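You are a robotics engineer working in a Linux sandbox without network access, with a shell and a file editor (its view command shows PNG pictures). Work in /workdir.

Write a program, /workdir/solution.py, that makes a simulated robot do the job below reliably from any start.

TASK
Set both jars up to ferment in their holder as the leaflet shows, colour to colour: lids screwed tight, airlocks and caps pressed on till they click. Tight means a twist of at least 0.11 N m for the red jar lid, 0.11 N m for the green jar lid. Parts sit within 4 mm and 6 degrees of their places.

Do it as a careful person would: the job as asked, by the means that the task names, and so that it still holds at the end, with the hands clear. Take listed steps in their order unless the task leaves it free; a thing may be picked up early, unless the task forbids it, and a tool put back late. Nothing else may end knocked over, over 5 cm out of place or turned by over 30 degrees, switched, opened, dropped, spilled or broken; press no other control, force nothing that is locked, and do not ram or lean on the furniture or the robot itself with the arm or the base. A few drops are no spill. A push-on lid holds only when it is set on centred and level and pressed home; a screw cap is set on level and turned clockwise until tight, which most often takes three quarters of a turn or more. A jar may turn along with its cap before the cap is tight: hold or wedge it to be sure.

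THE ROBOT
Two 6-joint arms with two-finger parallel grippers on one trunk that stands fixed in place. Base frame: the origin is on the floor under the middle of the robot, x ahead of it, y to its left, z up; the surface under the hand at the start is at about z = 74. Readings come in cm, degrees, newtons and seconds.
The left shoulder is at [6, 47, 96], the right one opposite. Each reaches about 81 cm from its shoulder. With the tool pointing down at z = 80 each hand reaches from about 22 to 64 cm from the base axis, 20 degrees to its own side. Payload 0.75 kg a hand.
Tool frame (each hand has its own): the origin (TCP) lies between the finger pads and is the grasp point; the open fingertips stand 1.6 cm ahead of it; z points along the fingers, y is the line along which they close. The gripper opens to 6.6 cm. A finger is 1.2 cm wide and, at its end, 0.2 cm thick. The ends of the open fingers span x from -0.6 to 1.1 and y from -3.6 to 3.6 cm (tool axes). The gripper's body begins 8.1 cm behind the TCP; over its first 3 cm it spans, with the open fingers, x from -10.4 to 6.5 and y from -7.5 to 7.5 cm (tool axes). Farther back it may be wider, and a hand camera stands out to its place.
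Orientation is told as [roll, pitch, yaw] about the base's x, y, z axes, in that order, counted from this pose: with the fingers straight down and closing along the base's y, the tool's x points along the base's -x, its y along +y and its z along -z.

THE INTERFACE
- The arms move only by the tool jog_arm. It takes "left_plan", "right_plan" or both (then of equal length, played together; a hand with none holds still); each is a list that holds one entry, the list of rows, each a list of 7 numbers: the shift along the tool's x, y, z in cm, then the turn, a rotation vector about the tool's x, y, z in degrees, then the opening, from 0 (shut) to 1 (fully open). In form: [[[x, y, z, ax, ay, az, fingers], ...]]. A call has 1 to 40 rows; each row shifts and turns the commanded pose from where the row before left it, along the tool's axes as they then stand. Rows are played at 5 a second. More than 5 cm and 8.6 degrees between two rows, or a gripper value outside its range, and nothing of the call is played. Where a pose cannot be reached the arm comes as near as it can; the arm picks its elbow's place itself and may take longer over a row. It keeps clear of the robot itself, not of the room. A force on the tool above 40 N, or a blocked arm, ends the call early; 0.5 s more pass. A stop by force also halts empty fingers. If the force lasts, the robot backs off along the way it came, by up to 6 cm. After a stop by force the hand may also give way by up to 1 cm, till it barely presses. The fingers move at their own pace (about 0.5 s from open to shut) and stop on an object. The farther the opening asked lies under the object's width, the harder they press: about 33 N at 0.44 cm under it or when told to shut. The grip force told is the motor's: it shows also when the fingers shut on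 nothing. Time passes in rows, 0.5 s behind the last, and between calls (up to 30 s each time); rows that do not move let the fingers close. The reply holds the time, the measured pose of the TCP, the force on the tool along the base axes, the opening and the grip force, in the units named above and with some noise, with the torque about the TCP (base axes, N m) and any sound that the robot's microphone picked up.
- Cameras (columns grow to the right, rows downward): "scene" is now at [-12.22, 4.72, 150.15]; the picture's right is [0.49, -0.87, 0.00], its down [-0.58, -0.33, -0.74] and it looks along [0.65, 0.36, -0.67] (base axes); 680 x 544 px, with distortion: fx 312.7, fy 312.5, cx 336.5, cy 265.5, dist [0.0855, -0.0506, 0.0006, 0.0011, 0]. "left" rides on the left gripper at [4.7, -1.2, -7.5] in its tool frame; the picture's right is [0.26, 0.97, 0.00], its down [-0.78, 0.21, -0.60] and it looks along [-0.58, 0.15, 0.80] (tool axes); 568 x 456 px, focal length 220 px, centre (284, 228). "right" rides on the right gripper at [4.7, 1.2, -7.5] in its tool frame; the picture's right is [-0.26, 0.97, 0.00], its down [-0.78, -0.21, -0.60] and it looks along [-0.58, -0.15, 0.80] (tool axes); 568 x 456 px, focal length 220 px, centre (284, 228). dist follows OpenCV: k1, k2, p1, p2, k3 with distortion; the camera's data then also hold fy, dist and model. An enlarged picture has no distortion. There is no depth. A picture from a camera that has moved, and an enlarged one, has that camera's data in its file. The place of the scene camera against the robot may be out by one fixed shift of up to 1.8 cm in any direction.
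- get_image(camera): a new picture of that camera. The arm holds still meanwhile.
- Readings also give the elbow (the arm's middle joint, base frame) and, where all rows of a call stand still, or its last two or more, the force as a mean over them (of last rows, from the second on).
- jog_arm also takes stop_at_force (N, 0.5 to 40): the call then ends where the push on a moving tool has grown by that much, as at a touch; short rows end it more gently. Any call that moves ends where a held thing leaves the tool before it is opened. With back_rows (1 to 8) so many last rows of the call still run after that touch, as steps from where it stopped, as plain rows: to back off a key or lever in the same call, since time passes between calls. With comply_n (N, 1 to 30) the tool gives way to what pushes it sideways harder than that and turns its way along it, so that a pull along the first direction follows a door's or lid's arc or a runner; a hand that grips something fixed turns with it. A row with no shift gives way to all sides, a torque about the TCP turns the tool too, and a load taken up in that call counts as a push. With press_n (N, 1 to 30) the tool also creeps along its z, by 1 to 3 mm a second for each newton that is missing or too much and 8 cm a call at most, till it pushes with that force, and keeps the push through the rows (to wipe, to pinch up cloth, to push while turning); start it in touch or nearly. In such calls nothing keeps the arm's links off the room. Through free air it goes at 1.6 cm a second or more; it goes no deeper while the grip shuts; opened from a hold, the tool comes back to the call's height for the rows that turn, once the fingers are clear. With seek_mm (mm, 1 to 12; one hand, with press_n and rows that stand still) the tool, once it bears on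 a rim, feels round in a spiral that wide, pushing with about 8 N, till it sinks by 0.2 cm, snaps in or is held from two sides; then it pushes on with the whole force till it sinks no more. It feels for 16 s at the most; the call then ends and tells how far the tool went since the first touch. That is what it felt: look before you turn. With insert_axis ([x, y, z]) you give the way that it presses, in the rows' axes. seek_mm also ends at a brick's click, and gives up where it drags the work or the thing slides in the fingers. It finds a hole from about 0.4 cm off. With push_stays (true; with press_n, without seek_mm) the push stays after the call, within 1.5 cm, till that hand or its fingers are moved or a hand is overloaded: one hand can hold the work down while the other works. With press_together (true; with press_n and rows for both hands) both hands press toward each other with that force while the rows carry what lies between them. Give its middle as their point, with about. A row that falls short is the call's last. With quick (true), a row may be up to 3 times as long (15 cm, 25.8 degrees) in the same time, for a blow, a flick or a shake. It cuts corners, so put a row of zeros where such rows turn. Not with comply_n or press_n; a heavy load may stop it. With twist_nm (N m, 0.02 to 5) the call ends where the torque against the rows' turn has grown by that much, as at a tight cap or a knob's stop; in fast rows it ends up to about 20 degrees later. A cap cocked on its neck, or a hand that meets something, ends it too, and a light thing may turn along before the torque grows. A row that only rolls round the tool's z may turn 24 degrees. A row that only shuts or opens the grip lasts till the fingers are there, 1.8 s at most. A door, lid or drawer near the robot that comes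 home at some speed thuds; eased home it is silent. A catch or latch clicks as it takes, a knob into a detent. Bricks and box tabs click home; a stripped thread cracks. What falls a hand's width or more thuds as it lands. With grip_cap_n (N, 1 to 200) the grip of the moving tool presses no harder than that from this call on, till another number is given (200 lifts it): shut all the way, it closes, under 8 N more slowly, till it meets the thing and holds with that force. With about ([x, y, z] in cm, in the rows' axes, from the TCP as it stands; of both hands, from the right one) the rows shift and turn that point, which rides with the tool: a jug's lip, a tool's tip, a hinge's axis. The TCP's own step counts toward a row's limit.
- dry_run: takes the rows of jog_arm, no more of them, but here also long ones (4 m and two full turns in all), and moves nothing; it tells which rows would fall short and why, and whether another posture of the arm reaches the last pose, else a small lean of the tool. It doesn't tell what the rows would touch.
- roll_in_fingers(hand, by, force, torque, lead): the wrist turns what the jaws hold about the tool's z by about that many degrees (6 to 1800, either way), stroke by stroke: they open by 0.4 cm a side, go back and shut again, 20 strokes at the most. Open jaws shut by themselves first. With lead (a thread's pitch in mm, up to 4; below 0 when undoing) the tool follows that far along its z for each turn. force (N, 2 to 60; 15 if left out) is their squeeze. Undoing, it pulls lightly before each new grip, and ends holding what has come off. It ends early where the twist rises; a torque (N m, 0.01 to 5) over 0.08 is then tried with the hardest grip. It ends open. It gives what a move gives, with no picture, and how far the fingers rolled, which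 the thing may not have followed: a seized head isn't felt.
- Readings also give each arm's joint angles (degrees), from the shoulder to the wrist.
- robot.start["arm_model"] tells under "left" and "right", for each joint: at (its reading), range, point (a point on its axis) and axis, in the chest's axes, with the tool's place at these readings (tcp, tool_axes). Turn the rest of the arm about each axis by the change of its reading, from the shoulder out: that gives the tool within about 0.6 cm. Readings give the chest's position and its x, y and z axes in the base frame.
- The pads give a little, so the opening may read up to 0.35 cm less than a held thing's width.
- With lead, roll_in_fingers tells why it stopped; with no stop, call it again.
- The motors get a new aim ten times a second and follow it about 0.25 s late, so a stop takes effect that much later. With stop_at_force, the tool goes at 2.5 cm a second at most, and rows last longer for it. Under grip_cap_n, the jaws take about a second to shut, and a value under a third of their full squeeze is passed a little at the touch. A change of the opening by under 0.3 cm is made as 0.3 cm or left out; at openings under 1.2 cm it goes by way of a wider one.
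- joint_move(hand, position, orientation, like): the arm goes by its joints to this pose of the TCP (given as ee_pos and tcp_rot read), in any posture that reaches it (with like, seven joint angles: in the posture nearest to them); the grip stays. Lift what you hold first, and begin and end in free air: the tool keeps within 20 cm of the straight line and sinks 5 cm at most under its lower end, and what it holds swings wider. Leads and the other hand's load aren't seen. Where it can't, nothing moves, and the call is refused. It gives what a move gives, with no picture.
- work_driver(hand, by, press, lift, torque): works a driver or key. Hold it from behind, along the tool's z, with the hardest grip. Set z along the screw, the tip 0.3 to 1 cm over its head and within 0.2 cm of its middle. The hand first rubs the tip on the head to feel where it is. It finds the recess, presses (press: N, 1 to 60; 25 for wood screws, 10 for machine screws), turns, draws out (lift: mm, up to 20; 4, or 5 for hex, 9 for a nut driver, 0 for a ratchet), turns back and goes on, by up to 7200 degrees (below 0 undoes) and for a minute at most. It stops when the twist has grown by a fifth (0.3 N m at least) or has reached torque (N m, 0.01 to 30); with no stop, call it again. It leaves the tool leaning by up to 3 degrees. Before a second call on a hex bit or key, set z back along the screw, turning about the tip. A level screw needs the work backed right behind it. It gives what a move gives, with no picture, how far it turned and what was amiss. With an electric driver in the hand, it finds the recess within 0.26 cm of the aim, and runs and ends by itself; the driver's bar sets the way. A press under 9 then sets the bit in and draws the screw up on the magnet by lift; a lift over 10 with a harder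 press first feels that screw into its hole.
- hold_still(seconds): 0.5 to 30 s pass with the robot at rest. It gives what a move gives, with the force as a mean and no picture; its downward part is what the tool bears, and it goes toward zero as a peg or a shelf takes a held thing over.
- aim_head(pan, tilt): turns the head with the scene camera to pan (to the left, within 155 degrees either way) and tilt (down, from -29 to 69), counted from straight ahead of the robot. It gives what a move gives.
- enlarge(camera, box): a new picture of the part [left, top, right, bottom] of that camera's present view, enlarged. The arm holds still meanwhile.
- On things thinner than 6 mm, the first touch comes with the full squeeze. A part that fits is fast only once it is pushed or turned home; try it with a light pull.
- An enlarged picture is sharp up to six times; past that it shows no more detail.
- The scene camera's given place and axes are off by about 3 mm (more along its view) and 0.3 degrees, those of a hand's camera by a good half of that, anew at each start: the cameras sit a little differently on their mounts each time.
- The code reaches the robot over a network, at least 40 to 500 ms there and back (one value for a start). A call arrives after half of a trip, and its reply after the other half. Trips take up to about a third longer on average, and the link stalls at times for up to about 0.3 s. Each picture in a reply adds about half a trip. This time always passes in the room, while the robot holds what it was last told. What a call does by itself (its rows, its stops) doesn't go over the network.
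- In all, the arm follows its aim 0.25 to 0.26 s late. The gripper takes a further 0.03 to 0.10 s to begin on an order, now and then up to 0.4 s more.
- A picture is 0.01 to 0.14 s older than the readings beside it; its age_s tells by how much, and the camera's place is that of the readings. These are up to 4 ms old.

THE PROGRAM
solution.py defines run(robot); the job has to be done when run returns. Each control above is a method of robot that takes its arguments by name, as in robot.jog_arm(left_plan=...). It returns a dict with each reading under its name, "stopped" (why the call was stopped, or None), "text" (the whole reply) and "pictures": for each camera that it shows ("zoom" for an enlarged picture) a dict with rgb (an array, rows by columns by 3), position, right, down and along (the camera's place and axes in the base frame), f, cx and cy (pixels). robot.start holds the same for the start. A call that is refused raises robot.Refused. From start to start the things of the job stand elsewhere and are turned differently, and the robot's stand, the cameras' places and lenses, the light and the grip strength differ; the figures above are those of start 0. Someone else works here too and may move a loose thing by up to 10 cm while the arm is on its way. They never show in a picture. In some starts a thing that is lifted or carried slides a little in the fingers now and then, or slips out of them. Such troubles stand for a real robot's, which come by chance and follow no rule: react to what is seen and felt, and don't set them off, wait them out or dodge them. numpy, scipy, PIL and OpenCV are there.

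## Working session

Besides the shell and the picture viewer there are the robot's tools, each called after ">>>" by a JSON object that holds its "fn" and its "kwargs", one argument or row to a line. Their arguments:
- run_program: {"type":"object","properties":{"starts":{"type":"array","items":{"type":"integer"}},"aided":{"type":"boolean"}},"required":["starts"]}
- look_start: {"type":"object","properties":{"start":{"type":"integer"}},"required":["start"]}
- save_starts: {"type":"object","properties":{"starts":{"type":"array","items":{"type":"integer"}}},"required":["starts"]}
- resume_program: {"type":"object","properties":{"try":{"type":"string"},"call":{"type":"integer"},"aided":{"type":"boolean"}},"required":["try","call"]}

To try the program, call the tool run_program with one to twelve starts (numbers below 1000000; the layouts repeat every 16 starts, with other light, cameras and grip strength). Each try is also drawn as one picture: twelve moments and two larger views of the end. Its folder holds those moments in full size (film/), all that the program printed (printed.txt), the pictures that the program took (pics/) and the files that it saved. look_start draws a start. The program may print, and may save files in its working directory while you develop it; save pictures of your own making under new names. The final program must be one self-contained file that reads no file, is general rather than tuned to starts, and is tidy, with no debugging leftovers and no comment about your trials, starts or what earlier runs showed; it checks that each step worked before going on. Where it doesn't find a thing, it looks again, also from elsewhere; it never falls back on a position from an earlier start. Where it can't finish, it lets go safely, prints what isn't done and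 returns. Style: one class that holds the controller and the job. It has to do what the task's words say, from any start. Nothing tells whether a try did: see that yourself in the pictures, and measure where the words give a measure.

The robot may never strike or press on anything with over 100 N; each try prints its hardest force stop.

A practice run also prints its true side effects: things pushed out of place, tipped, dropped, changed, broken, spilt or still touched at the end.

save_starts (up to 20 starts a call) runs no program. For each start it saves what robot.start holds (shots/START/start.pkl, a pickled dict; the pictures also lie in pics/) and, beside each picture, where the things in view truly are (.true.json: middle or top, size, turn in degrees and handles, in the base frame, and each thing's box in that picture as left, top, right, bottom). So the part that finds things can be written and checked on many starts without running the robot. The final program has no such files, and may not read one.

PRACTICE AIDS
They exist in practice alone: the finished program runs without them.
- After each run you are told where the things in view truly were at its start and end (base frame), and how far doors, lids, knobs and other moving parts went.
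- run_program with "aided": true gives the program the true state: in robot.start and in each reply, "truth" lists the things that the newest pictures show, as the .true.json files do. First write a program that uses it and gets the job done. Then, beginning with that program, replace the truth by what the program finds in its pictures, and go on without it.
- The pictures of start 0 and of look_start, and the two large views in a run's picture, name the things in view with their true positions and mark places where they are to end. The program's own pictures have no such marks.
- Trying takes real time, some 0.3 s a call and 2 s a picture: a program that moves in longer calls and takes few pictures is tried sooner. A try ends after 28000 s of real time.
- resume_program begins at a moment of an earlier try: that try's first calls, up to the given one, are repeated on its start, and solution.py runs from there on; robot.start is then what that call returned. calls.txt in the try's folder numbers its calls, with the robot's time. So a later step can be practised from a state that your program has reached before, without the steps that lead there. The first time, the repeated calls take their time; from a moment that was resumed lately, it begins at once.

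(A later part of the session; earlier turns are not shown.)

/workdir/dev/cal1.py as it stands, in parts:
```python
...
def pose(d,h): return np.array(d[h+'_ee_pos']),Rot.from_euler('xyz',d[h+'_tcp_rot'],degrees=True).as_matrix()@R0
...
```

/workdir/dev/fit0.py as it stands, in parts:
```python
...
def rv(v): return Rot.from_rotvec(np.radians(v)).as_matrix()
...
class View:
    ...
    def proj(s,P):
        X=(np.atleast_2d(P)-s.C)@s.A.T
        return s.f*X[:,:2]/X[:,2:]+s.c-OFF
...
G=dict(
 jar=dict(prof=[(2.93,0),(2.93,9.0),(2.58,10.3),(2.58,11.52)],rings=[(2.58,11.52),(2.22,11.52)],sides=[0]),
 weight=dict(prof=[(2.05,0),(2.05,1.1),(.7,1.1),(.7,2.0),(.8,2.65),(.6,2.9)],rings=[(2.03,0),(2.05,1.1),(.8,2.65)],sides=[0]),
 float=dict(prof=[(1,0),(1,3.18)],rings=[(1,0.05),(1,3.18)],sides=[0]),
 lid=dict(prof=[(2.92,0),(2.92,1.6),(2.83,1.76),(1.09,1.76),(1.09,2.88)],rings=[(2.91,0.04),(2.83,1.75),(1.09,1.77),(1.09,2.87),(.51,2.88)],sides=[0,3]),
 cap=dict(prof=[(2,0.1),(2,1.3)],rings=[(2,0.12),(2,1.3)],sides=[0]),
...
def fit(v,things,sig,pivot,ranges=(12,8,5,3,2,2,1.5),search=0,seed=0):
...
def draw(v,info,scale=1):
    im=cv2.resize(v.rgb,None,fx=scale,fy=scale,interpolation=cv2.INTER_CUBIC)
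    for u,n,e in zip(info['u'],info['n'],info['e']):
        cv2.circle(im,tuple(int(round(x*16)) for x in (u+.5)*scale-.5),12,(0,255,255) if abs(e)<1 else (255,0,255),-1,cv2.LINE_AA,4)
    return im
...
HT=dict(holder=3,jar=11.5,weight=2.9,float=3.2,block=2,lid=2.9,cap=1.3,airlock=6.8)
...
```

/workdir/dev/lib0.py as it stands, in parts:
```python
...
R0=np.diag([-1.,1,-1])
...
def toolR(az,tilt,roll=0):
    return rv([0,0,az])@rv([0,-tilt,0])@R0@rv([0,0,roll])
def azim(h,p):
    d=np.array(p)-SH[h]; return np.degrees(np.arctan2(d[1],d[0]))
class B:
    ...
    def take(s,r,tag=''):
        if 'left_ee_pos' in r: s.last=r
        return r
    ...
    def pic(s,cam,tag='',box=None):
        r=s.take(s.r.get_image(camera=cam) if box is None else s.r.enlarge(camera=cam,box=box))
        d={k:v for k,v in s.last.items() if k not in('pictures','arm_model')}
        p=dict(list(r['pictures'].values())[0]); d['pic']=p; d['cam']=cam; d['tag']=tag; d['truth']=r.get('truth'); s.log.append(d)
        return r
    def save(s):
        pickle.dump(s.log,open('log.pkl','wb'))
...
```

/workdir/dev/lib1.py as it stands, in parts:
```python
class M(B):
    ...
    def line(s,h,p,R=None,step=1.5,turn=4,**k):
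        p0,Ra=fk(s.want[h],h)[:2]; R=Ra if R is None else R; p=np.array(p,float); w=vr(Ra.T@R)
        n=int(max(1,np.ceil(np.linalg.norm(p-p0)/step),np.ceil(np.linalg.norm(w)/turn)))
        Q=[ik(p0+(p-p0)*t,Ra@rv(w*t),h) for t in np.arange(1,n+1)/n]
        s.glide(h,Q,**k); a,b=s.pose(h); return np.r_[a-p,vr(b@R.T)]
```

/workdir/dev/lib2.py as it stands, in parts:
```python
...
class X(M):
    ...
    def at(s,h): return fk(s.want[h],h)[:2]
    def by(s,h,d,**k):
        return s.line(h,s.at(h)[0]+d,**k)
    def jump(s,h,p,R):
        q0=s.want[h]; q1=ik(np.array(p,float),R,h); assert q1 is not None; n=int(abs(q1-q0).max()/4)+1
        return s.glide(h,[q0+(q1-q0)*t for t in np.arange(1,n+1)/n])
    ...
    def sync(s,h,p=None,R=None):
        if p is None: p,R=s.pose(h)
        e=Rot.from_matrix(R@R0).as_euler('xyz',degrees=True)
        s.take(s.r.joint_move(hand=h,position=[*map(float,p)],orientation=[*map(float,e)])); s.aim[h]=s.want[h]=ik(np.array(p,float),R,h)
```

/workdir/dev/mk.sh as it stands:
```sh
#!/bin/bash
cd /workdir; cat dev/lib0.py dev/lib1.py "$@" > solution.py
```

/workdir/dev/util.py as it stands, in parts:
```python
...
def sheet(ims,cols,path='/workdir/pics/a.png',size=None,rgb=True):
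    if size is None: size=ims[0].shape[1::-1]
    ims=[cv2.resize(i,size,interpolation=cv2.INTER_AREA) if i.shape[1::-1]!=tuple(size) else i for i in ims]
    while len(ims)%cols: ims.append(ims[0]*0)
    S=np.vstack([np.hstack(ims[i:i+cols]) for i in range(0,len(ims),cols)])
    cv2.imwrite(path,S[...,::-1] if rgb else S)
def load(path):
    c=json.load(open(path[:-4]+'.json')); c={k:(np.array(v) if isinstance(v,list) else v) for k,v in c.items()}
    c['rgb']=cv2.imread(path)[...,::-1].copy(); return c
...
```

View /workdir/pics/a.png

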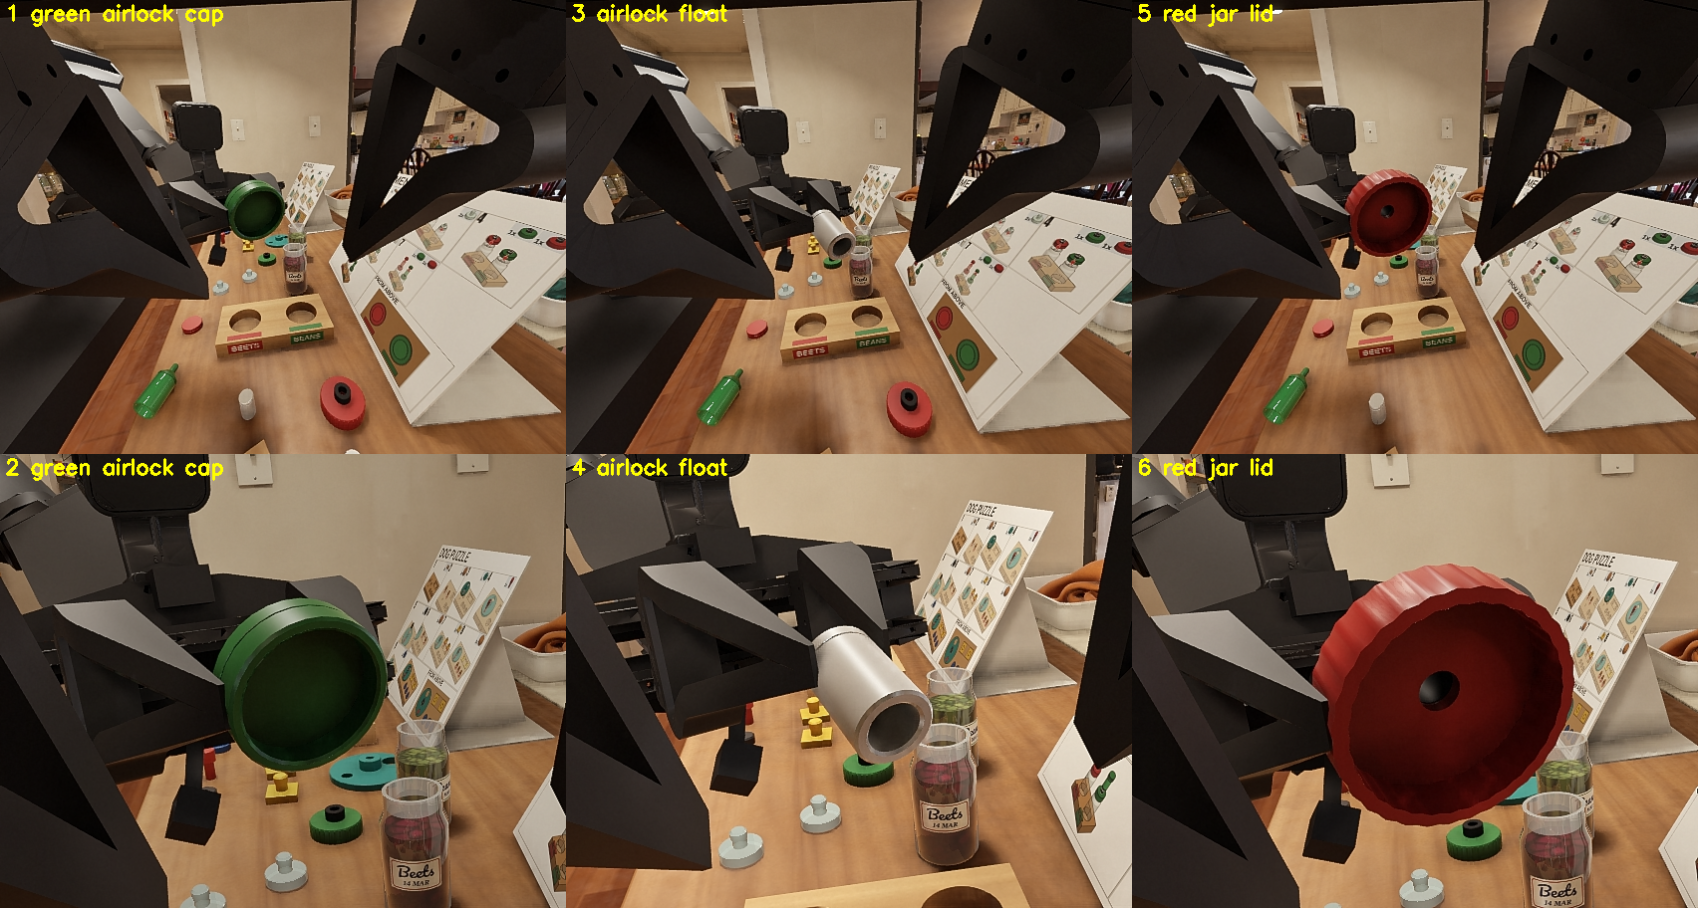

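```bash
cd /workdir; cat > dev/m1.py <<'E'
import sys; sys.path.insert(0,'dev')
from cal1 import *
L=pickle.load(open('runs/018_start0/log.pkl','rb')); ims=[]
for i,k,n in((2,'cap','green airlock cap'),(4,'float','airlock float'),(6,'lid','red jar lid')):
    d=L[i]; v=View(d['pic']); p,R=pose(d,'left'); c=min([np.array(t['centre']) for t in d['truth'] if t['name']==n],key=lambda c:np.linalg.norm(c-p))
    Rp=R@rv([0,25,0])@R0; Rp=R@toolR(0,25).T if 0 else R@(rv([0,-25,0])@R0).T
    best=None
    for seed in range(4):
        cur,tt,Rt,info=fit(v,[(k,c-Rp[:,2]*HT[k]/2,Rp)],[.8]*3+[3]*3,c,search=90,seed=seed)
        if best is None or info['good']>best[1]['good']: best=cur,info
    (k,p,R),info=best[0][0],best[1]; im=draw(v,info,2); ims.append(im[130:800,150:1050])
    a=np.arange(90)*np.pi/45; rs=np.arange(.4,3,.01)*G[k]['prof'][0][0]/2.6; 
    U=v.proj((np.stack([rs[:,None]*np.cos(a),rs[:,None]*np.sin(a),0*rs[:,None]*a],-1).reshape(-1,3))@R.T+p).reshape(len(rs),90,2).astype(np.float32)
    F=cv2.remap(v.F,U[...,0],U[...,1],cv2.INTER_LINEAR).sum(2); g=np.median(abs(np.gradient(np.log(F+20),axis=0)),1)
    print(k,info['good'],[(round(rs[j],2),round(g[j]*100,1)) for j in range(1,len(g)-1) if g[j]>max(g[j-1],g[j+1],.3*g.max())])
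sheet(ims,3,size=(600,446))
E
python3 dev/m1.py
```

```text
cap 0.85 [(np.float64(1.62), np.float32(2.8)), (np.float64(1.75), np.float32(3.9)), (np.float64(1.91), np.float32(3.8)), (np.float64(1.92), np.float32(3.6)), (np.float64(1.94), np.float32(3.9)), (np.float64(1.98), np.float32(2.3)), (np.float64(2.0), np.float32(1.3)), (np.float64(2.05), np.float32(1.2))]
float 0.8191489361702128 [(np.float64(0.54), np.float32(0.6)), (np.float64(0.57), np.float32(0.9)), (np.float64(0.61), np.float32(2.1)), (np.float64(0.64), np.float32(1.9)), (np.float64(0.65), np.float32(2.0)), (np.float64(0.65), np.float32(2.0)), (np.float64(0.66), np.float32(1.8)), (np.float64(0.72), np.float32(0.8)), (np.float64(0.73), np.float32(0.8)), (np.float64(0.74), np.float32(0.9)), (np.float64(0.92), np.float32(0.9)), (np.float64(0.92), np.float32(0.9)), (np.float64(0.93), np.float32(0.9)), (np.float64(1.0), np.float32(1.0)), (np.float64(1.02), np.float32(1.4)), (np.float64(1.04), np.float32(1.2)), (np.float64(1.06), np.float32(0.8))]
lid 0.8823529411764706 [(np.float64(2.55), np.float32(8.1)), (np.float64(2.57), np.float32(7.7)), (np.float64(2.89), np.float32(10.5))]
```

View /workdir/pics/a.png

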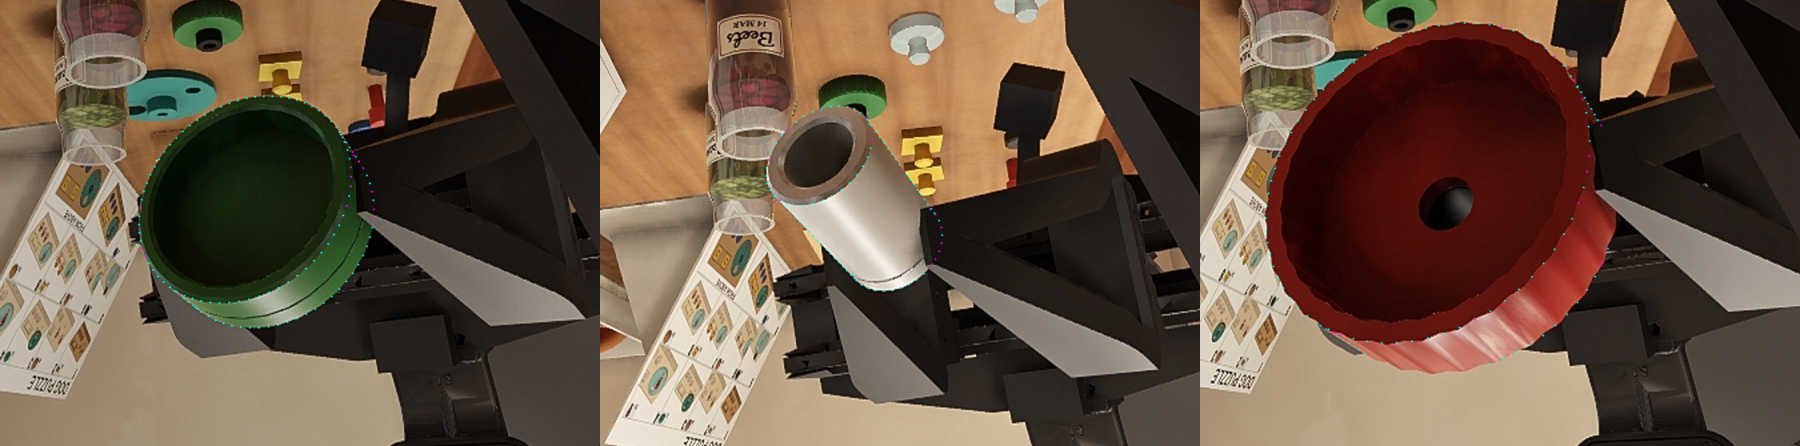

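```bash
cd /workdir
cat > dev/e10.py <<'E'
def run(robot):
    b=X(robot)
    for h,p in(('left',[28,52,110]),('right',[28,-48,110])):
        b.line(h,b.at(h)[0]*[1,1,0]+[0,0,108],step=3); b.jump(h,p,toolR(azim(h,p),0))
    b.pic('scene','scene'); c=b.log[-1]['pic']
    u=proj(c,[(x,y,z) for x in(19,50,82) for y in(-32,15,64) for z in(74,)]+[(78,60,87),(78,20,87)]); lo=np.maximum(u.min(0),0); hi=np.minimum(u.max(0),[680,544]); print(lo,hi)
    w,hh=200,160; nx=int(np.ceil((hi[0]-lo[0]-20)/(w-20))); ny=int(np.ceil((hi[1]-lo[1]-20)/(hh-20)))
    for x in np.linspace(lo[0],hi[0]-w,nx):
        for y in np.linspace(lo[1],hi[1]-hh,ny):
            b.pic('scene','tile',[int(x),int(y),int(x)+w,int(y)+hh])
    b.log[0]['start']={k:v for k,v in robot.start.items() if k!='pictures'}
    b.save()
E
dev/mk.sh dev/lib2.py dev/e10.py
```

```text
(no output)
```

>>> {"fn": "run_program", "kwargs": {
  "starts": [16,17,18,19,20,21,22,23],
  "aided": true
}}

```text
start 16: the program crashed; ended at 3 s after 2 calls; force stops 0; side effects: none; picture: runs/019_start16/film.png
truly, at the start (base frame, cm): jar holder middle [44.5, 27.3, 75.5], turned -4.0 degrees; beet jar middle [51.8, 39.1, 79.7], turned -13.0 degrees; glass weight middle [32.9, 43.2, 75.4], turned 143.0 degrees; airlock float middle [38.7, 13.2, 75.6], turned 77.0 degrees; bean jar middle [56.4, 54.3, 79.7], turned 40.0 degrees; glass weight middle [40.5, 46.8, 75.4], turned 112.0 degrees; airlock float middle [49.3, 4.3, 75.6], turned -167.0 degrees; red jar lid middle [51.3, 11.2, 75.4], turned -27.0 degrees; red airlock middle [42.4, -5.7, 75.6], turned -78.0 degrees; red airlock cap middle [28.0, 31.7, 74.6], turned 139.0 degrees; green jar lid middle [46.5, 55.3, 75.4], turned 165.0 degrees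; green airlock middle [26.2, 18.7, 75.6], turned 67.0 degrees; green airlock cap middle [30.4, 5.5, 74.6], turned 119.0 degrees; drying block middle [40.1, 2.3, 75.0], turned -71.0 degrees; hub nut middle [31.5, 68.0, 74.8], turned 0.0 degrees; square slider middle [41.0, 66.5, 75.5], turned -96.0 degrees
truly, at the end (base frame, cm): jar holder middle [44.5, 27.3, 75.5], turned -4.0 degrees; beet jar middle [51.8, 39.1, 79.7], turned -13.0 degrees; glass weight middle [32.9, 43.2, 75.4], turned 143.0 degrees; airlock float middle [38.7, 13.2, 75.6], turned 77.0 degrees; bean jar middle [56.4, 54.3, 79.7], turned 40.0 degrees; glass weight middle [40.5, 46.8, 75.4], turned 112.0 degrees; airlock float middle [49.3, 4.3, 75.6], turned -167.0 degrees; red jar lid middle [51.3, 11.2, 75.4], turned -27.0 degrees; red airlock middle [42.4, -5.7, 75.6], turned -78.0 degrees; red airlock cap middle [28.0, 31.7, 74.6], turned 139.0 degrees; green jar lid middle [46.5, 55.3, 75.4], turned 165.0 degrees; green airlock middle [26.2, 18.7, 75.6], turned 67.0 degrees; green airlock cap middle [30.4, 5.5, 74.6], turned 119.0 degrees; drying block middle [40.1, 2.3, 75.0], turned -71.0 degrees; hub nut middle [31.5, 68.0, 74.8], turned 0.0 degrees; square slider middle [41.0, 66.5, 75.5], turned -96.0 degrees
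Traceback (most recent call last):
  File "solution.py", line 173, in run
    b.line(h,b.at(h)[0]*[1,1,0]+[0,0,108],step=3); b.jump(h,p,toolR(azim(h,p),0))
    ~~~~~~^^^^^^^^^^^^^^^^^^^^^^^^^^^^^^^^^^^^^^^
  File "solution.py", line 135, in line
    s.glide(h,Q,**k); a,b=s.pose(h); return np.r_[a-p,vr(b@R.T)]
    ~~~~~~~^^^^^^^^^
  File "solution.py", line 124, in glide
    d=q-prev; way=np.where(abs(d)>.06,np.sign(d),way); prev=np.where(abs(d)>.06,q,prev)
      ~^~~~~
TypeError: unsupported operand type(s) for -: 'NoneType' and 'float'

start 17: the program ran to its end; ended at 12 s after 11 calls; force stops 0; side effects: none; picture: runs/019_start17/film.png
truly, at the start (base frame, cm): jar holder middle [55.6, 6.2, 75.5], turned 3.0 degrees; beet jar middle [60.5, 46.4, 79.7], turned -37.0 degrees; glass weight middle [64.1, 33.9, 75.4], turned 110.0 degrees; airlock float middle [53.7, 15.5, 75.6], turned 106.0 degrees; bean jar middle [43.4, 38.8, 79.7], turned 8.0 degrees; glass weight middle [45.1, 16.3, 75.4], turned 154.0 degrees; airlock float middle [40.1, -16.4, 75.6], turned -61.0 degrees; red jar lid middle [45.2, 27.7, 75.4], turned 169.0 degrees; red airlock middle [34.2, 14.7, 75.6], turned 159.0 degrees; red airlock cap middle [56.0, -16.4, 74.6], turned -140.0 degrees; green jar lid middle [62.1, 22.2, 75.4], turned -3.0 degrees; green airlock middle [56.8, -4.6, 75.6], turned -96.0 degrees; green airlock cap middle [47.5, -6.9, 74.6], turned -36.0 degrees; drying block middle [63.0, -7.5, 75.0], turned -90.0 degrees
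truly, at the end (base frame, cm): jar holder middle [55.6, 6.2, 75.5], turned 3.0 degrees; beet jar middle [60.5, 46.4, 79.7], turned -37.0 degrees; glass weight middle [64.1, 33.9, 75.4], turned 110.0 degrees; airlock float middle [53.7, 15.5, 75.6], turned 106.0 degrees; bean jar middle [43.4, 38.8, 79.7], turned 8.0 degrees; glass weight middle [45.1, 16.3, 75.4], turned 154.0 degrees; airlock float middle [40.1, -16.4, 75.6], turned -61.0 degrees; red jar lid middle [45.2, 27.7, 75.4], turned 169.0 degrees; red airlock middle [34.2, 14.7, 75.6], turned 159.0 degrees; red airlock cap middle [56.0, -16.4, 74.6], turned -140.0 degrees; green jar lid middle [62.1, 22.2, 75.4], turned -3.0 degrees; green airlock middle [56.8, -4.6, 75.6], turned -96.0 degrees; green airlock cap middle [47.5, -6.9, 74.6], turned -36.0 degrees; hub nut middle [41.5, 58.0, 74.8], turned 0.0 degrees; lock peg middle [41.5, 66.0, 76.1], turned -90.0 degrees; square slider middle [51.0, 56.5, 75.5], turned -96.0 degrees
[ 57.08 185.24] [509.89 424.34]

start 18: the program ran to its end; ended at 13 s after 11 calls; force stops 0; side effects: none; picture: runs/019_start18/film.png
truly, at the start (base frame, cm): jar holder middle [50.3, 7.4, 75.5], turned -110.0 degrees; beet jar middle [35.9, 1.2, 79.7], turned -162.0 degrees; glass weight middle [37.5, 36.4, 75.4], turned 26.0 degrees; airlock float middle [38.2, 18.2, 75.6], turned 65.0 degrees; bean jar middle [33.6, 25.7, 79.7], turned 151.0 degrees; glass weight middle [57.6, 27.4, 75.4], turned 23.0 degrees; airlock float middle [28.5, -20.8, 75.6], turned -147.0 degrees; red jar lid middle [45.9, 28.5, 75.4], turned 69.0 degrees; red airlock middle [60.9, -19.1, 75.6], turned -115.0 degrees; red airlock cap middle [39.0,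 -9.0, 74.6], turned -103.0 degrees; green jar lid middle [28.8, 16.0, 75.4], turned 165.0 degrees; green airlock middle [46.5, -11.9, 75.6], turned 79.0 degrees; green airlock cap middle [26.7, 3.7, 74.6], turned 54.0 degrees; drying block middle [53.0, -17.5, 75.0], turned -90.0 degrees
truly, at the end (base frame, cm): jar holder middle [50.3, 7.4, 75.5], turned -110.0 degrees; beet jar middle [35.9, 1.2, 79.7], turned -162.0 degrees; glass weight middle [37.5, 36.4, 75.4], turned 26.0 degrees; airlock float middle [38.2, 18.2, 75.6], turned 65.0 degrees; bean jar middle [33.6, 25.7, 79.7], turned 151.0 degrees; glass weight middle [57.6, 27.4, 75.4], turned 23.0 degrees; airlock float middle [28.5, -20.8, 75.6], turned -147.0 degrees; red jar lid middle [45.9, 28.5, 75.4], turned 69.0 degrees; red airlock middle [60.9, -19.1, 75.6], turned -115.0 degrees; red airlock cap middle [39.0, -9.0, 74.6], turned -103.0 degrees; green jar lid middle [28.8, 16.0, 75.4], turned 165.0 degrees; green airlock middle [46.5, -11.9, 75.6], turned 79.0 degrees; green airlock cap middle [26.7, 3.7, 74.6], turned 54.0 degrees; lock peg middle [31.5, 56.0, 76.1], turned -90.0 degrees; hub nut middle [31.5, 48.0, 74.8], turned 0.0 degrees; square slider middle [41.0, 54.5, 75.5], turned -86.0 degrees
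[ 56.99 203.89] [480.51 406.14]

start 19: the program ran to its end; ended at 10 s after 11 calls; force stops 0; side effects: none; picture: runs/019_start19/film.png
truly, at the start (base frame, cm): jar holder middle [46.3, 7.7, 75.5], turned 155.0 degrees; beet jar middle [53.0, 26.8, 79.7], turned 33.0 degrees; glass weight middle [24.3, 24.0, 75.4], turned -150.0 degrees; airlock float middle [33.8, -14.7, 75.6], turned -175.0 degrees; bean jar middle [69.8, 39.4, 79.7], turned -128.0 degrees; glass weight middle [43.2, 24.0, 75.4], turned 113.0 degrees; airlock float middle [46.5, -12.7, 75.6], turned 167.0 degrees; red jar lid middle [33.9, 23.3, 75.4], turned 134.0 degrees; red airlock middle [44.0, -18.5, 75.6], turned 166.0 degrees; red airlock cap middle [27.7, 0.4, 74.6], turned -36.0 degrees; green jar lid middle [35.5, 38.9, 75.4], turned 33.0 degrees; green airlock middle [33.1, -20.8, 75.6], turned 142.0 degrees; green airlock cap middle [38.7, -6.0, 74.6], turned 46.0 degrees; drying block middle [53.0, -12.5, 75.0], turned -90.0 degrees; leaflet middle [70.5, 2.6, 87.3], turned -89.0 degrees
truly, at the end (base frame, cm): jar holder middle [46.3, 7.7, 75.5], turned 155.0 degrees; beet jar middle [53.0, 26.8, 79.7], turned 33.0 degrees; glass weight middle [24.3, 24.0, 75.4], turned -150.0 degrees; airlock float middle [33.8, -14.7, 75.6], turned -175.0 degrees; bean jar middle [69.8, 39.4, 79.7], turned -128.0 degrees; glass weight middle [43.2, 24.0, 75.4], turned 113.0 degrees; airlock float middle [46.5, -12.7, 75.6], turned 167.0 degrees; red jar lid middle [33.9, 23.3, 75.4], turned 134.0 degrees; red airlock middle [44.0, -18.5, 75.6], turned 166.0 degrees; red airlock cap middle [27.7, 0.4, 74.6], turned -36.0 degrees; green jar lid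 middle [35.5, 38.9, 75.4], turned 33.0 degrees; green airlock middle [33.1, -20.8, 75.6], turned 142.0 degrees; green airlock cap middle [38.7, -6.0, 74.6], turned 46.0 degrees; lock peg middle [31.5, 61.0, 76.1], turned -90.0 degrees; hub nut middle [31.5, 53.0, 74.8], turned 0.0 degrees; square slider middle [41.0, 51.5, 75.5], turned -96.0 degrees
[112.23 101.13] [523.57 365.56]

start 20: the program ran to its end; ended at 13 s after 11 calls; force stops 0; side effects: none; picture: runs/019_start20/film.png
truly, at the start (base frame, cm): jar holder middle [50.9, 6.3, 75.5], turned -74.0 degrees; beet jar middle [38.2, 6.8, 79.7], turned 83.0 degrees; glass weight middle [29.4, 38.5, 75.4], turned -151.0 degrees; airlock float middle [26.9, 18.7, 75.6], turned 32.0 degrees; bean jar middle [55.4, 36.2, 79.7], turned 138.0 degrees; glass weight middle [37.4, 15.2, 75.4], turned -15.0 degrees; airlock float middle [33.5, -26.0, 75.6], turned 170.0 degrees; red jar lid middle [27.7, 6.1, 75.4], turned -130.0 degrees; red airlock middle [44.0, -3.4, 75.6], turned -85.0 degrees; red airlock cap middle [27.1, -4.4, 74.6], turned -97.0 degrees; green jar lid middle [43.2, 32.2, 75.4], turned -118.0 degrees; green airlock middle [35.6, -12.7, 75.6], turned 27.0 degrees; green airlock cap middle [44.8, -9.6, 74.6], turned 47.0 degrees; drying block middle [53.0, -17.5, 75.0], turned -90.0 degrees; leaflet middle [73.8, 10.4, 87.3], turned -96.0 degrees; square slider middle [41.0, 46.5, 75.5], turned -96.0 degrees
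truly, at the end (base frame, cm): jar holder middle [50.9, 6.3, 75.5], turned -74.0 degrees; beet jar middle [38.2, 6.8, 79.7], turned 83.0 degrees; glass weight middle [29.4, 38.5, 75.4], turned -151.0 degrees; airlock float middle [26.9, 18.7, 75.6], turned 32.0 degrees; bean jar middle [55.4, 36.2, 79.7], turned 138.0 degrees; glass weight middle [37.4, 15.2, 75.4], turned -15.0 degrees; airlock float middle [33.5, -26.0, 75.6], turned 170.0 degrees; red jar lid middle [27.7, 6.1, 75.4], turned -130.0 degrees; red airlock middle [44.0, -3.4, 75.6], turned -85.0 degrees; red airlock cap middle [27.1, -4.4, 74.6], turned -97.0 degrees; green jar lid middle [43.2, 32.2, 75.4], turned -118.0 degrees; green airlock middle [35.6, -12.7, 75.6], turned 27.0 degrees; green airlock cap middle [44.8, -9.6, 74.6], turned 47.0 degrees; lock peg middle [31.5, 56.0, 76.1], turned -90.0 degrees; hub nut middle [31.5, 48.0, 74.8], turned 0.0 degrees; square slider middle [41.0, 54.5, 75.5], turned -86.0 degrees
[ 48.6  118.72] [444.35 334.08]

start 21: the program ran to its end; ended at 14 s after 11 calls; force stops 0; side effects: none; picture: runs/019_start21/film.png
truly, at the start (base frame, cm): jar holder middle [35.3, 17.0, 75.5], turned -7.0 degrees; beet jar middle [53.3, 27.2, 79.7], turned 179.0 degrees; glass weight middle [52.4, 13.9, 75.4], turned 3.0 degrees; airlock float middle [51.8, 8.3, 75.6], turned -146.0 degrees; bean jar middle [53.1, 45.5, 79.7], turned -140.0 degrees; glass weight middle [42.8, 29.2, 75.4], turned 43.0 degrees; airlock float middle [56.6, 2.4, 75.6], turned -66.0 degrees; red jar lid middle [33.6, 30.7, 75.4], turned 143.0 degrees; red airlock middle [40.8, -12.2, 75.6], turned -74.0 degrees; red airlock cap middle [33.3, 0.0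, 74.6], turned -44.0 degrees; green jar lid middle [33.6, 45.6, 75.4], turned 73.0 degrees; green airlock middle [57.5, -6.5, 75.6], turned -102.0 degrees; green airlock cap middle [34.6, -12.2, 74.6], turned -85.0 degrees; drying block middle [53.0, -7.5, 75.0], turned -90.0 degrees; leaflet middle [73.0, 12.7, 87.3], turned -86.0 degrees
truly, at the end (base frame, cm): jar holder middle [35.3, 17.0, 75.5], turned -7.0 degrees; beet jar middle [53.3, 27.2, 79.7], turned 179.0 degrees; glass weight middle [52.4, 13.9, 75.4], turned 3.0 degrees; airlock float middle [51.8, 8.3, 75.6], turned -146.0 degrees; bean jar middle [53.1, 45.5, 79.7], turned -140.0 degrees; glass weight middle [42.8, 29.2, 75.4], turned 43.0 degrees; airlock float middle [56.6, 2.4, 75.6], turned -66.0 degrees; red jar lid middle [33.6, 30.7, 75.4], turned 143.0 degrees; red airlock middle [40.8, -12.2, 75.6], turned -74.0 degrees; red airlock cap middle [33.3, 0.0, 74.6], turned -44.0 degrees; green jar lid middle [33.6, 45.6, 75.4], turned 73.0 degrees; green airlock middle [57.5, -6.5, 75.6], turned -102.0 degrees; green airlock cap middle [34.6, -12.2, 74.6], turned -85.0 degrees; hub nut middle [31.5, 58.0, 74.8], turned 0.0 degrees; lock peg middle [31.5, 66.0, 76.1], turned -90.0 degrees; square slider middle [41.0, 56.5, 75.5], turned -96.0 degrees
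[ 88.8  155.99] [495.89 379.04]

start 22: the program ran to its end; ended at 11 s after 11 calls; force stops 0; side effects: none; picture: runs/019_start22/film.png
truly, at the start (base frame, cm): jar holder middle [45.6, 7.6, 75.5], turned 96.0 degrees; beet jar middle [41.9, 29.3, 79.7], turned -156.0 degrees; glass weight middle [29.2, 1.8, 75.4], turned -146.0 degrees; airlock float middle [33.6, 21.6, 75.6], turned -173.0 degrees; bean jar middle [55.9, 40.7, 79.7], turned 161.0 degrees; glass weight middle [41.3, 41.7, 75.4], turned -45.0 degrees; airlock float middle [35.0, -16.2, 75.6], turned -97.0 degrees; red jar lid middle [28.4, 29.6, 75.4], turned -167.0 degrees; red airlock middle [24.9, 19.7, 75.6], turned -63.0 degrees; red airlock cap middle [27.4, -8.8, 74.6], turned -89.0 degrees; green jar lid middle [27.9, 42.9, 75.4], turned 113.0 degrees; green airlock middle [22.9, -20.5, 75.6], turned 67.0 degrees; green airlock cap middle [26.4, 9.3, 74.6], turned -47.0 degrees; drying block middle [48.0, -12.5, 75.0], turned -90.0 degrees; square slider middle [36.0, 51.5, 75.5], turned -96.0 degrees; leaflet middle [68.0, 4.2, 87.3], turned -98.0 degrees
truly, at the end (base frame, cm): jar holder middle [45.6, 7.6, 75.5], turned 96.0 degrees; beet jar middle [41.9, 29.3, 79.7], turned -156.0 degrees; glass weight middle [29.2, 1.8, 75.4], turned -146.0 degrees; airlock float middle [33.6, 21.6, 75.6], turned -173.0 degrees; bean jar middle [55.9, 40.7, 79.7], turned 161.0 degrees; glass weight middle [41.3, 41.7, 75.4], turned -45.0 degrees; airlock float middle [35.0, -16.2, 75.6], turned -97.0 degrees; red jar lid middle [28.4, 29.6, 75.4], turned -167.0 degrees; red airlock middle [24.9, 19.7, 75.6], turned -63.0 degrees; red airlock cap middle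 [27.4, -8.8, 74.6], turned -89.0 degrees; green jar lid middle [27.9, 42.9, 75.4], turned 113.0 degrees; green airlock middle [22.9, -20.5, 75.6], turned 67.0 degrees; green airlock cap middle [26.4, 9.3, 74.6], turned -47.0 degrees; lock peg middle [26.5, 61.0, 76.1], turned -90.0 degrees; hub nut middle [26.5, 53.0, 74.8], turned 0.0 degrees; square slider middle [36.0, 51.5, 75.5], turned -96.0 degrees
[ 62.02 203.15] [476.74 400.38]

start 23: the program ran to its end; ended at 11 s after 14 calls; force stops 0; side effects: none; picture: runs/019_start23/film.png
truly, at the start (base frame, cm): jar holder middle [51.6, 16.8, 75.5], turned -169.0 degrees; beet jar middle [49.0, 31.8, 79.7], turned 171.0 degrees; glass weight middle [58.2, 30.9, 75.4], turned -4.0 degrees; airlock float middle [46.0, -5.9, 75.6], turned -87.0 degrees; bean jar middle [57.9, 44.5, 79.7], turned 29.0 degrees; glass weight middle [47.0, 41.6, 75.4], turned -146.0 degrees; airlock float middle [50.2, -12.6, 75.6], turned -169.0 degrees; red jar lid middle [38.7, 51.9, 75.4], turned 55.0 degrees; red airlock middle [37.0, 30.3, 75.6], turned -10.0 degrees; red airlock cap middle [33.8, -12.6, 74.6], turned -8.0 degrees; green jar lid middle [34.3, 38.8, 75.4], turned -39.0 degrees; green airlock middle [64.4, -8.4, 75.6], turned 74.0 degrees; green airlock cap middle [33.4, 10.8, 74.6], turned 14.0 degrees; drying block middle [58.0, -2.5, 75.0], turned -90.0 degrees
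truly, at the end (base frame, cm): jar holder middle [51.6, 16.8, 75.5], turned -169.0 degrees; beet jar middle [49.0, 31.8, 79.7], turned 171.0 degrees; glass weight middle [58.2, 30.9, 75.4], turned -4.0 degrees; airlock float middle [46.0, -5.9, 75.6], turned -87.0 degrees; bean jar middle [57.9, 44.5, 79.7], turned 29.0 degrees; glass weight middle [47.0, 41.6, 75.4], turned -146.0 degrees; airlock float middle [50.2, -12.6, 75.6], turned -169.0 degrees; red jar lid middle [38.7, 51.9, 75.4], turned 55.0 degrees; red airlock middle [37.0, 30.3, 75.6], turned -10.0 degrees; red airlock cap middle [33.8, -12.6, 74.6], turned -8.0 degrees; green jar lid middle [34.3, 38.8, 75.4], turned -39.0 degrees; green airlock middle [64.4, -8.4, 75.6], turned 74.0 degrees; green airlock cap middle [33.4, 10.8, 74.6], turned 14.0 degrees; hub nut middle [36.5, 63.0, 74.8], turned 0.0 degrees; lock peg middle [36.5, 71.0, 76.1], turned -90.0 degrees; square slider middle [46.0, 61.5, 75.5], turned -96.0 degrees
[159.63 158.62] [580.59 479.72]
```

```bash
cd /workdir
python3 - <<'E'
s=open('/workdir/dev/e10.py').read()
s=s.replace("b.line(h,b.at(h)[0]*[1,1,0]+[0,0,108],step=3); ","b.by(h,[-3,0,4],step=3); ")
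open('/workdir/dev/e10.py','w').write(s)
import pickle,numpy as np
np.set_printoptions(precision=2,suppress=True,linewidth=200)
for s in range(16):
    d=pickle.load(open(f'/workdir/shots/{s}/start.pkl','rb')); print(s,d['left_ee_pos'],d['right_ee_pos'],d['left_tcp_rot'],d['right_tcp_rot'],d['head pan, tilt'],np.array(d['pictures']['scene']['position']))
L=pickle.load(open('/workdir/runs/019_start17/log.pkl','rb'))
for d in L[:3]: print({k:v for k,v in d['pic'].items() if k!='rgb'},d['pic']['rgb'].shape)
E
dev/mk.sh dev/lib2.py dev/e10.py
```

```text
0 [36.69, 44.39, 104.72] [35.29, -2.08, 95.74] [0.1, 0.6, 0.0] [-0.8, 0.5, 0.0] [29.2, 41.9] [-12.22   4.72 150.15]
1 [31.82, 15.59, 106.2] [32.65, -13.64, 102.85] [0.6, 0.4, 0.0] [-0.6, 0.4, 0.1] [12.7, 53.2] [-12.44   1.87 148.34]
2 [38.15, 17.09, 99.17] [37.38, -18.74, 98.69] [0.6, 0.5, -0.1] [-0.5, 0.5, 0.1] [16.6, 45.6] [-11.76   2.67 149.53]
3 [27.13, 10.19, 106.43] [31.44, -16.36, 104.76] [0.6, 0.2, 0.0] [-0.6, 0.4, 0.1] [20.1, 45.5] [-11.92   3.22 149.55]
4 [32.62, 13.74, 103.77] [37.63, -18.17, 99.8] [0.5, 0.5, -0.1] [-0.4, 0.5, 0.0] [9.2, 57.6] [-12.9    1.26 147.72]
5 [43.41, 27.68, 99.47] [33.91, -10.05, 98.89] [0.3, 0.6, -0.1] [-0.6, 0.4, 0.1] [20.0, 58.5] [-13.4    2.65 147.59]
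6 [43.22, 27.72, 98.22] [32.61, -13.8, 102.24] [0.2, 0.6, 0.0] [-0.5, 0.4, 0.1] [13.1, 53.9] [-12.54   1.9  148.24]
7 [37.18, 19.18, 98.22] [27.63, -8.77, 108.18] [0.5, 0.5, 0.0] [-0.5, 0.4, 0.2] [28.2, 44.2] [-12.33   4.47 149.77]
8 [28.16, 7.11, 108.83] [35.24, -22.47, 100.04] [0.7, 0.3, -0.1] [-0.3, 0.4, 0.1] [10.6, 53.1] [-12.36   1.56 148.35]
9 [28.08, 7.37, 107.56] [33.68, -24.86, 108.45] [0.7, 0.4, 0.0] [-0.4, 0.4, 0.0] [17.6, 56.2] [-12.99   2.44 147.92]
10 [34.1, 9.54, 99.02] [37.49, -18.57, 101.25] [0.6, 0.4, -0.1] [-0.5, 0.5, 0.0] [5.6, 50.4] [-11.93   0.86 148.77]
11 [36.65, 20.26, 102.19] [38.93, -15.22, 97.94] [0.5, 0.5, -0.1] [-0.5, 0.4, 0.1] [13.5, 50.6] [-12.15   2.05 148.75]
12 [33.88, 10.25, 98.9] [36.27, -20.83, 103.27] [0.7, 0.5, -0.1] [-0.4, 0.4, 0.1] [18.9, 55.2] [-12.93   2.66 148.06]
13 [33.5, 11.43, 103.9] [33.15, -12.43, 102.82] [0.7, 0.5, -0.1] [-0.5, 0.4, 0.0] [5.6, 52.2] [-12.15   0.84 148.49]
14 [36.56, 20.31, 98.56] [32.57, -13.79, 100.48] [0.4, 0.5, 0.0] [-0.5, 0.4, 0.1] [22.0, 52.6] [-12.78   3.19 148.44]
15 [37.73, 18.09, 98.42] [37.32, -18.97, 101.43] [0.5, 0.3, 0.0] [-0.5, 0.5, 0.1] [13.2, 49.4] [-12.01   2.03 148.92]
{'position': array([-11.46,   0.75, 149.43]), 'right': array([ 0.08, -1.  ,  0.  ]), 'down': array([-0.72, -0.06, -0.69]), 'along': array([ 0.69,  0.06, -0.72]), 'f': 353.0, 'cx': 336.5, 'cy': 265.5, 'fy': 352.7, 'dist': array([ 0.09, -0.05,  0.  ,  0.  ,  0.  ]), 'model': 'radial', 'age_s': 0.12} (544, 680, 3)
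{'position': array([-11.46,   0.75, 149.43]), 'right': array([ 0.08, -1.  ,  0.  ]), 'down': array([-0.72, -0.06, -0.69]), 'along': array([ 0.69,  0.06, -0.72]), 'f': 1211.4, 'cx': 940.7, 'cy': 274.4, 'age_s': 0.131} (545, 680, 3)
{'position': array([-11.46,   0.75, 149.43]), 'right': array([ 0.08, -1.  ,  0.  ]), 'down': array([-0.72, -0.06, -0.69]), 'along': array([ 0.69,  0.06, -0.72]), 'f': 1223.3, 'cx': 945.3, 'cy': 5.3, 'age_s': 0.125} (545, 680, 3)
```

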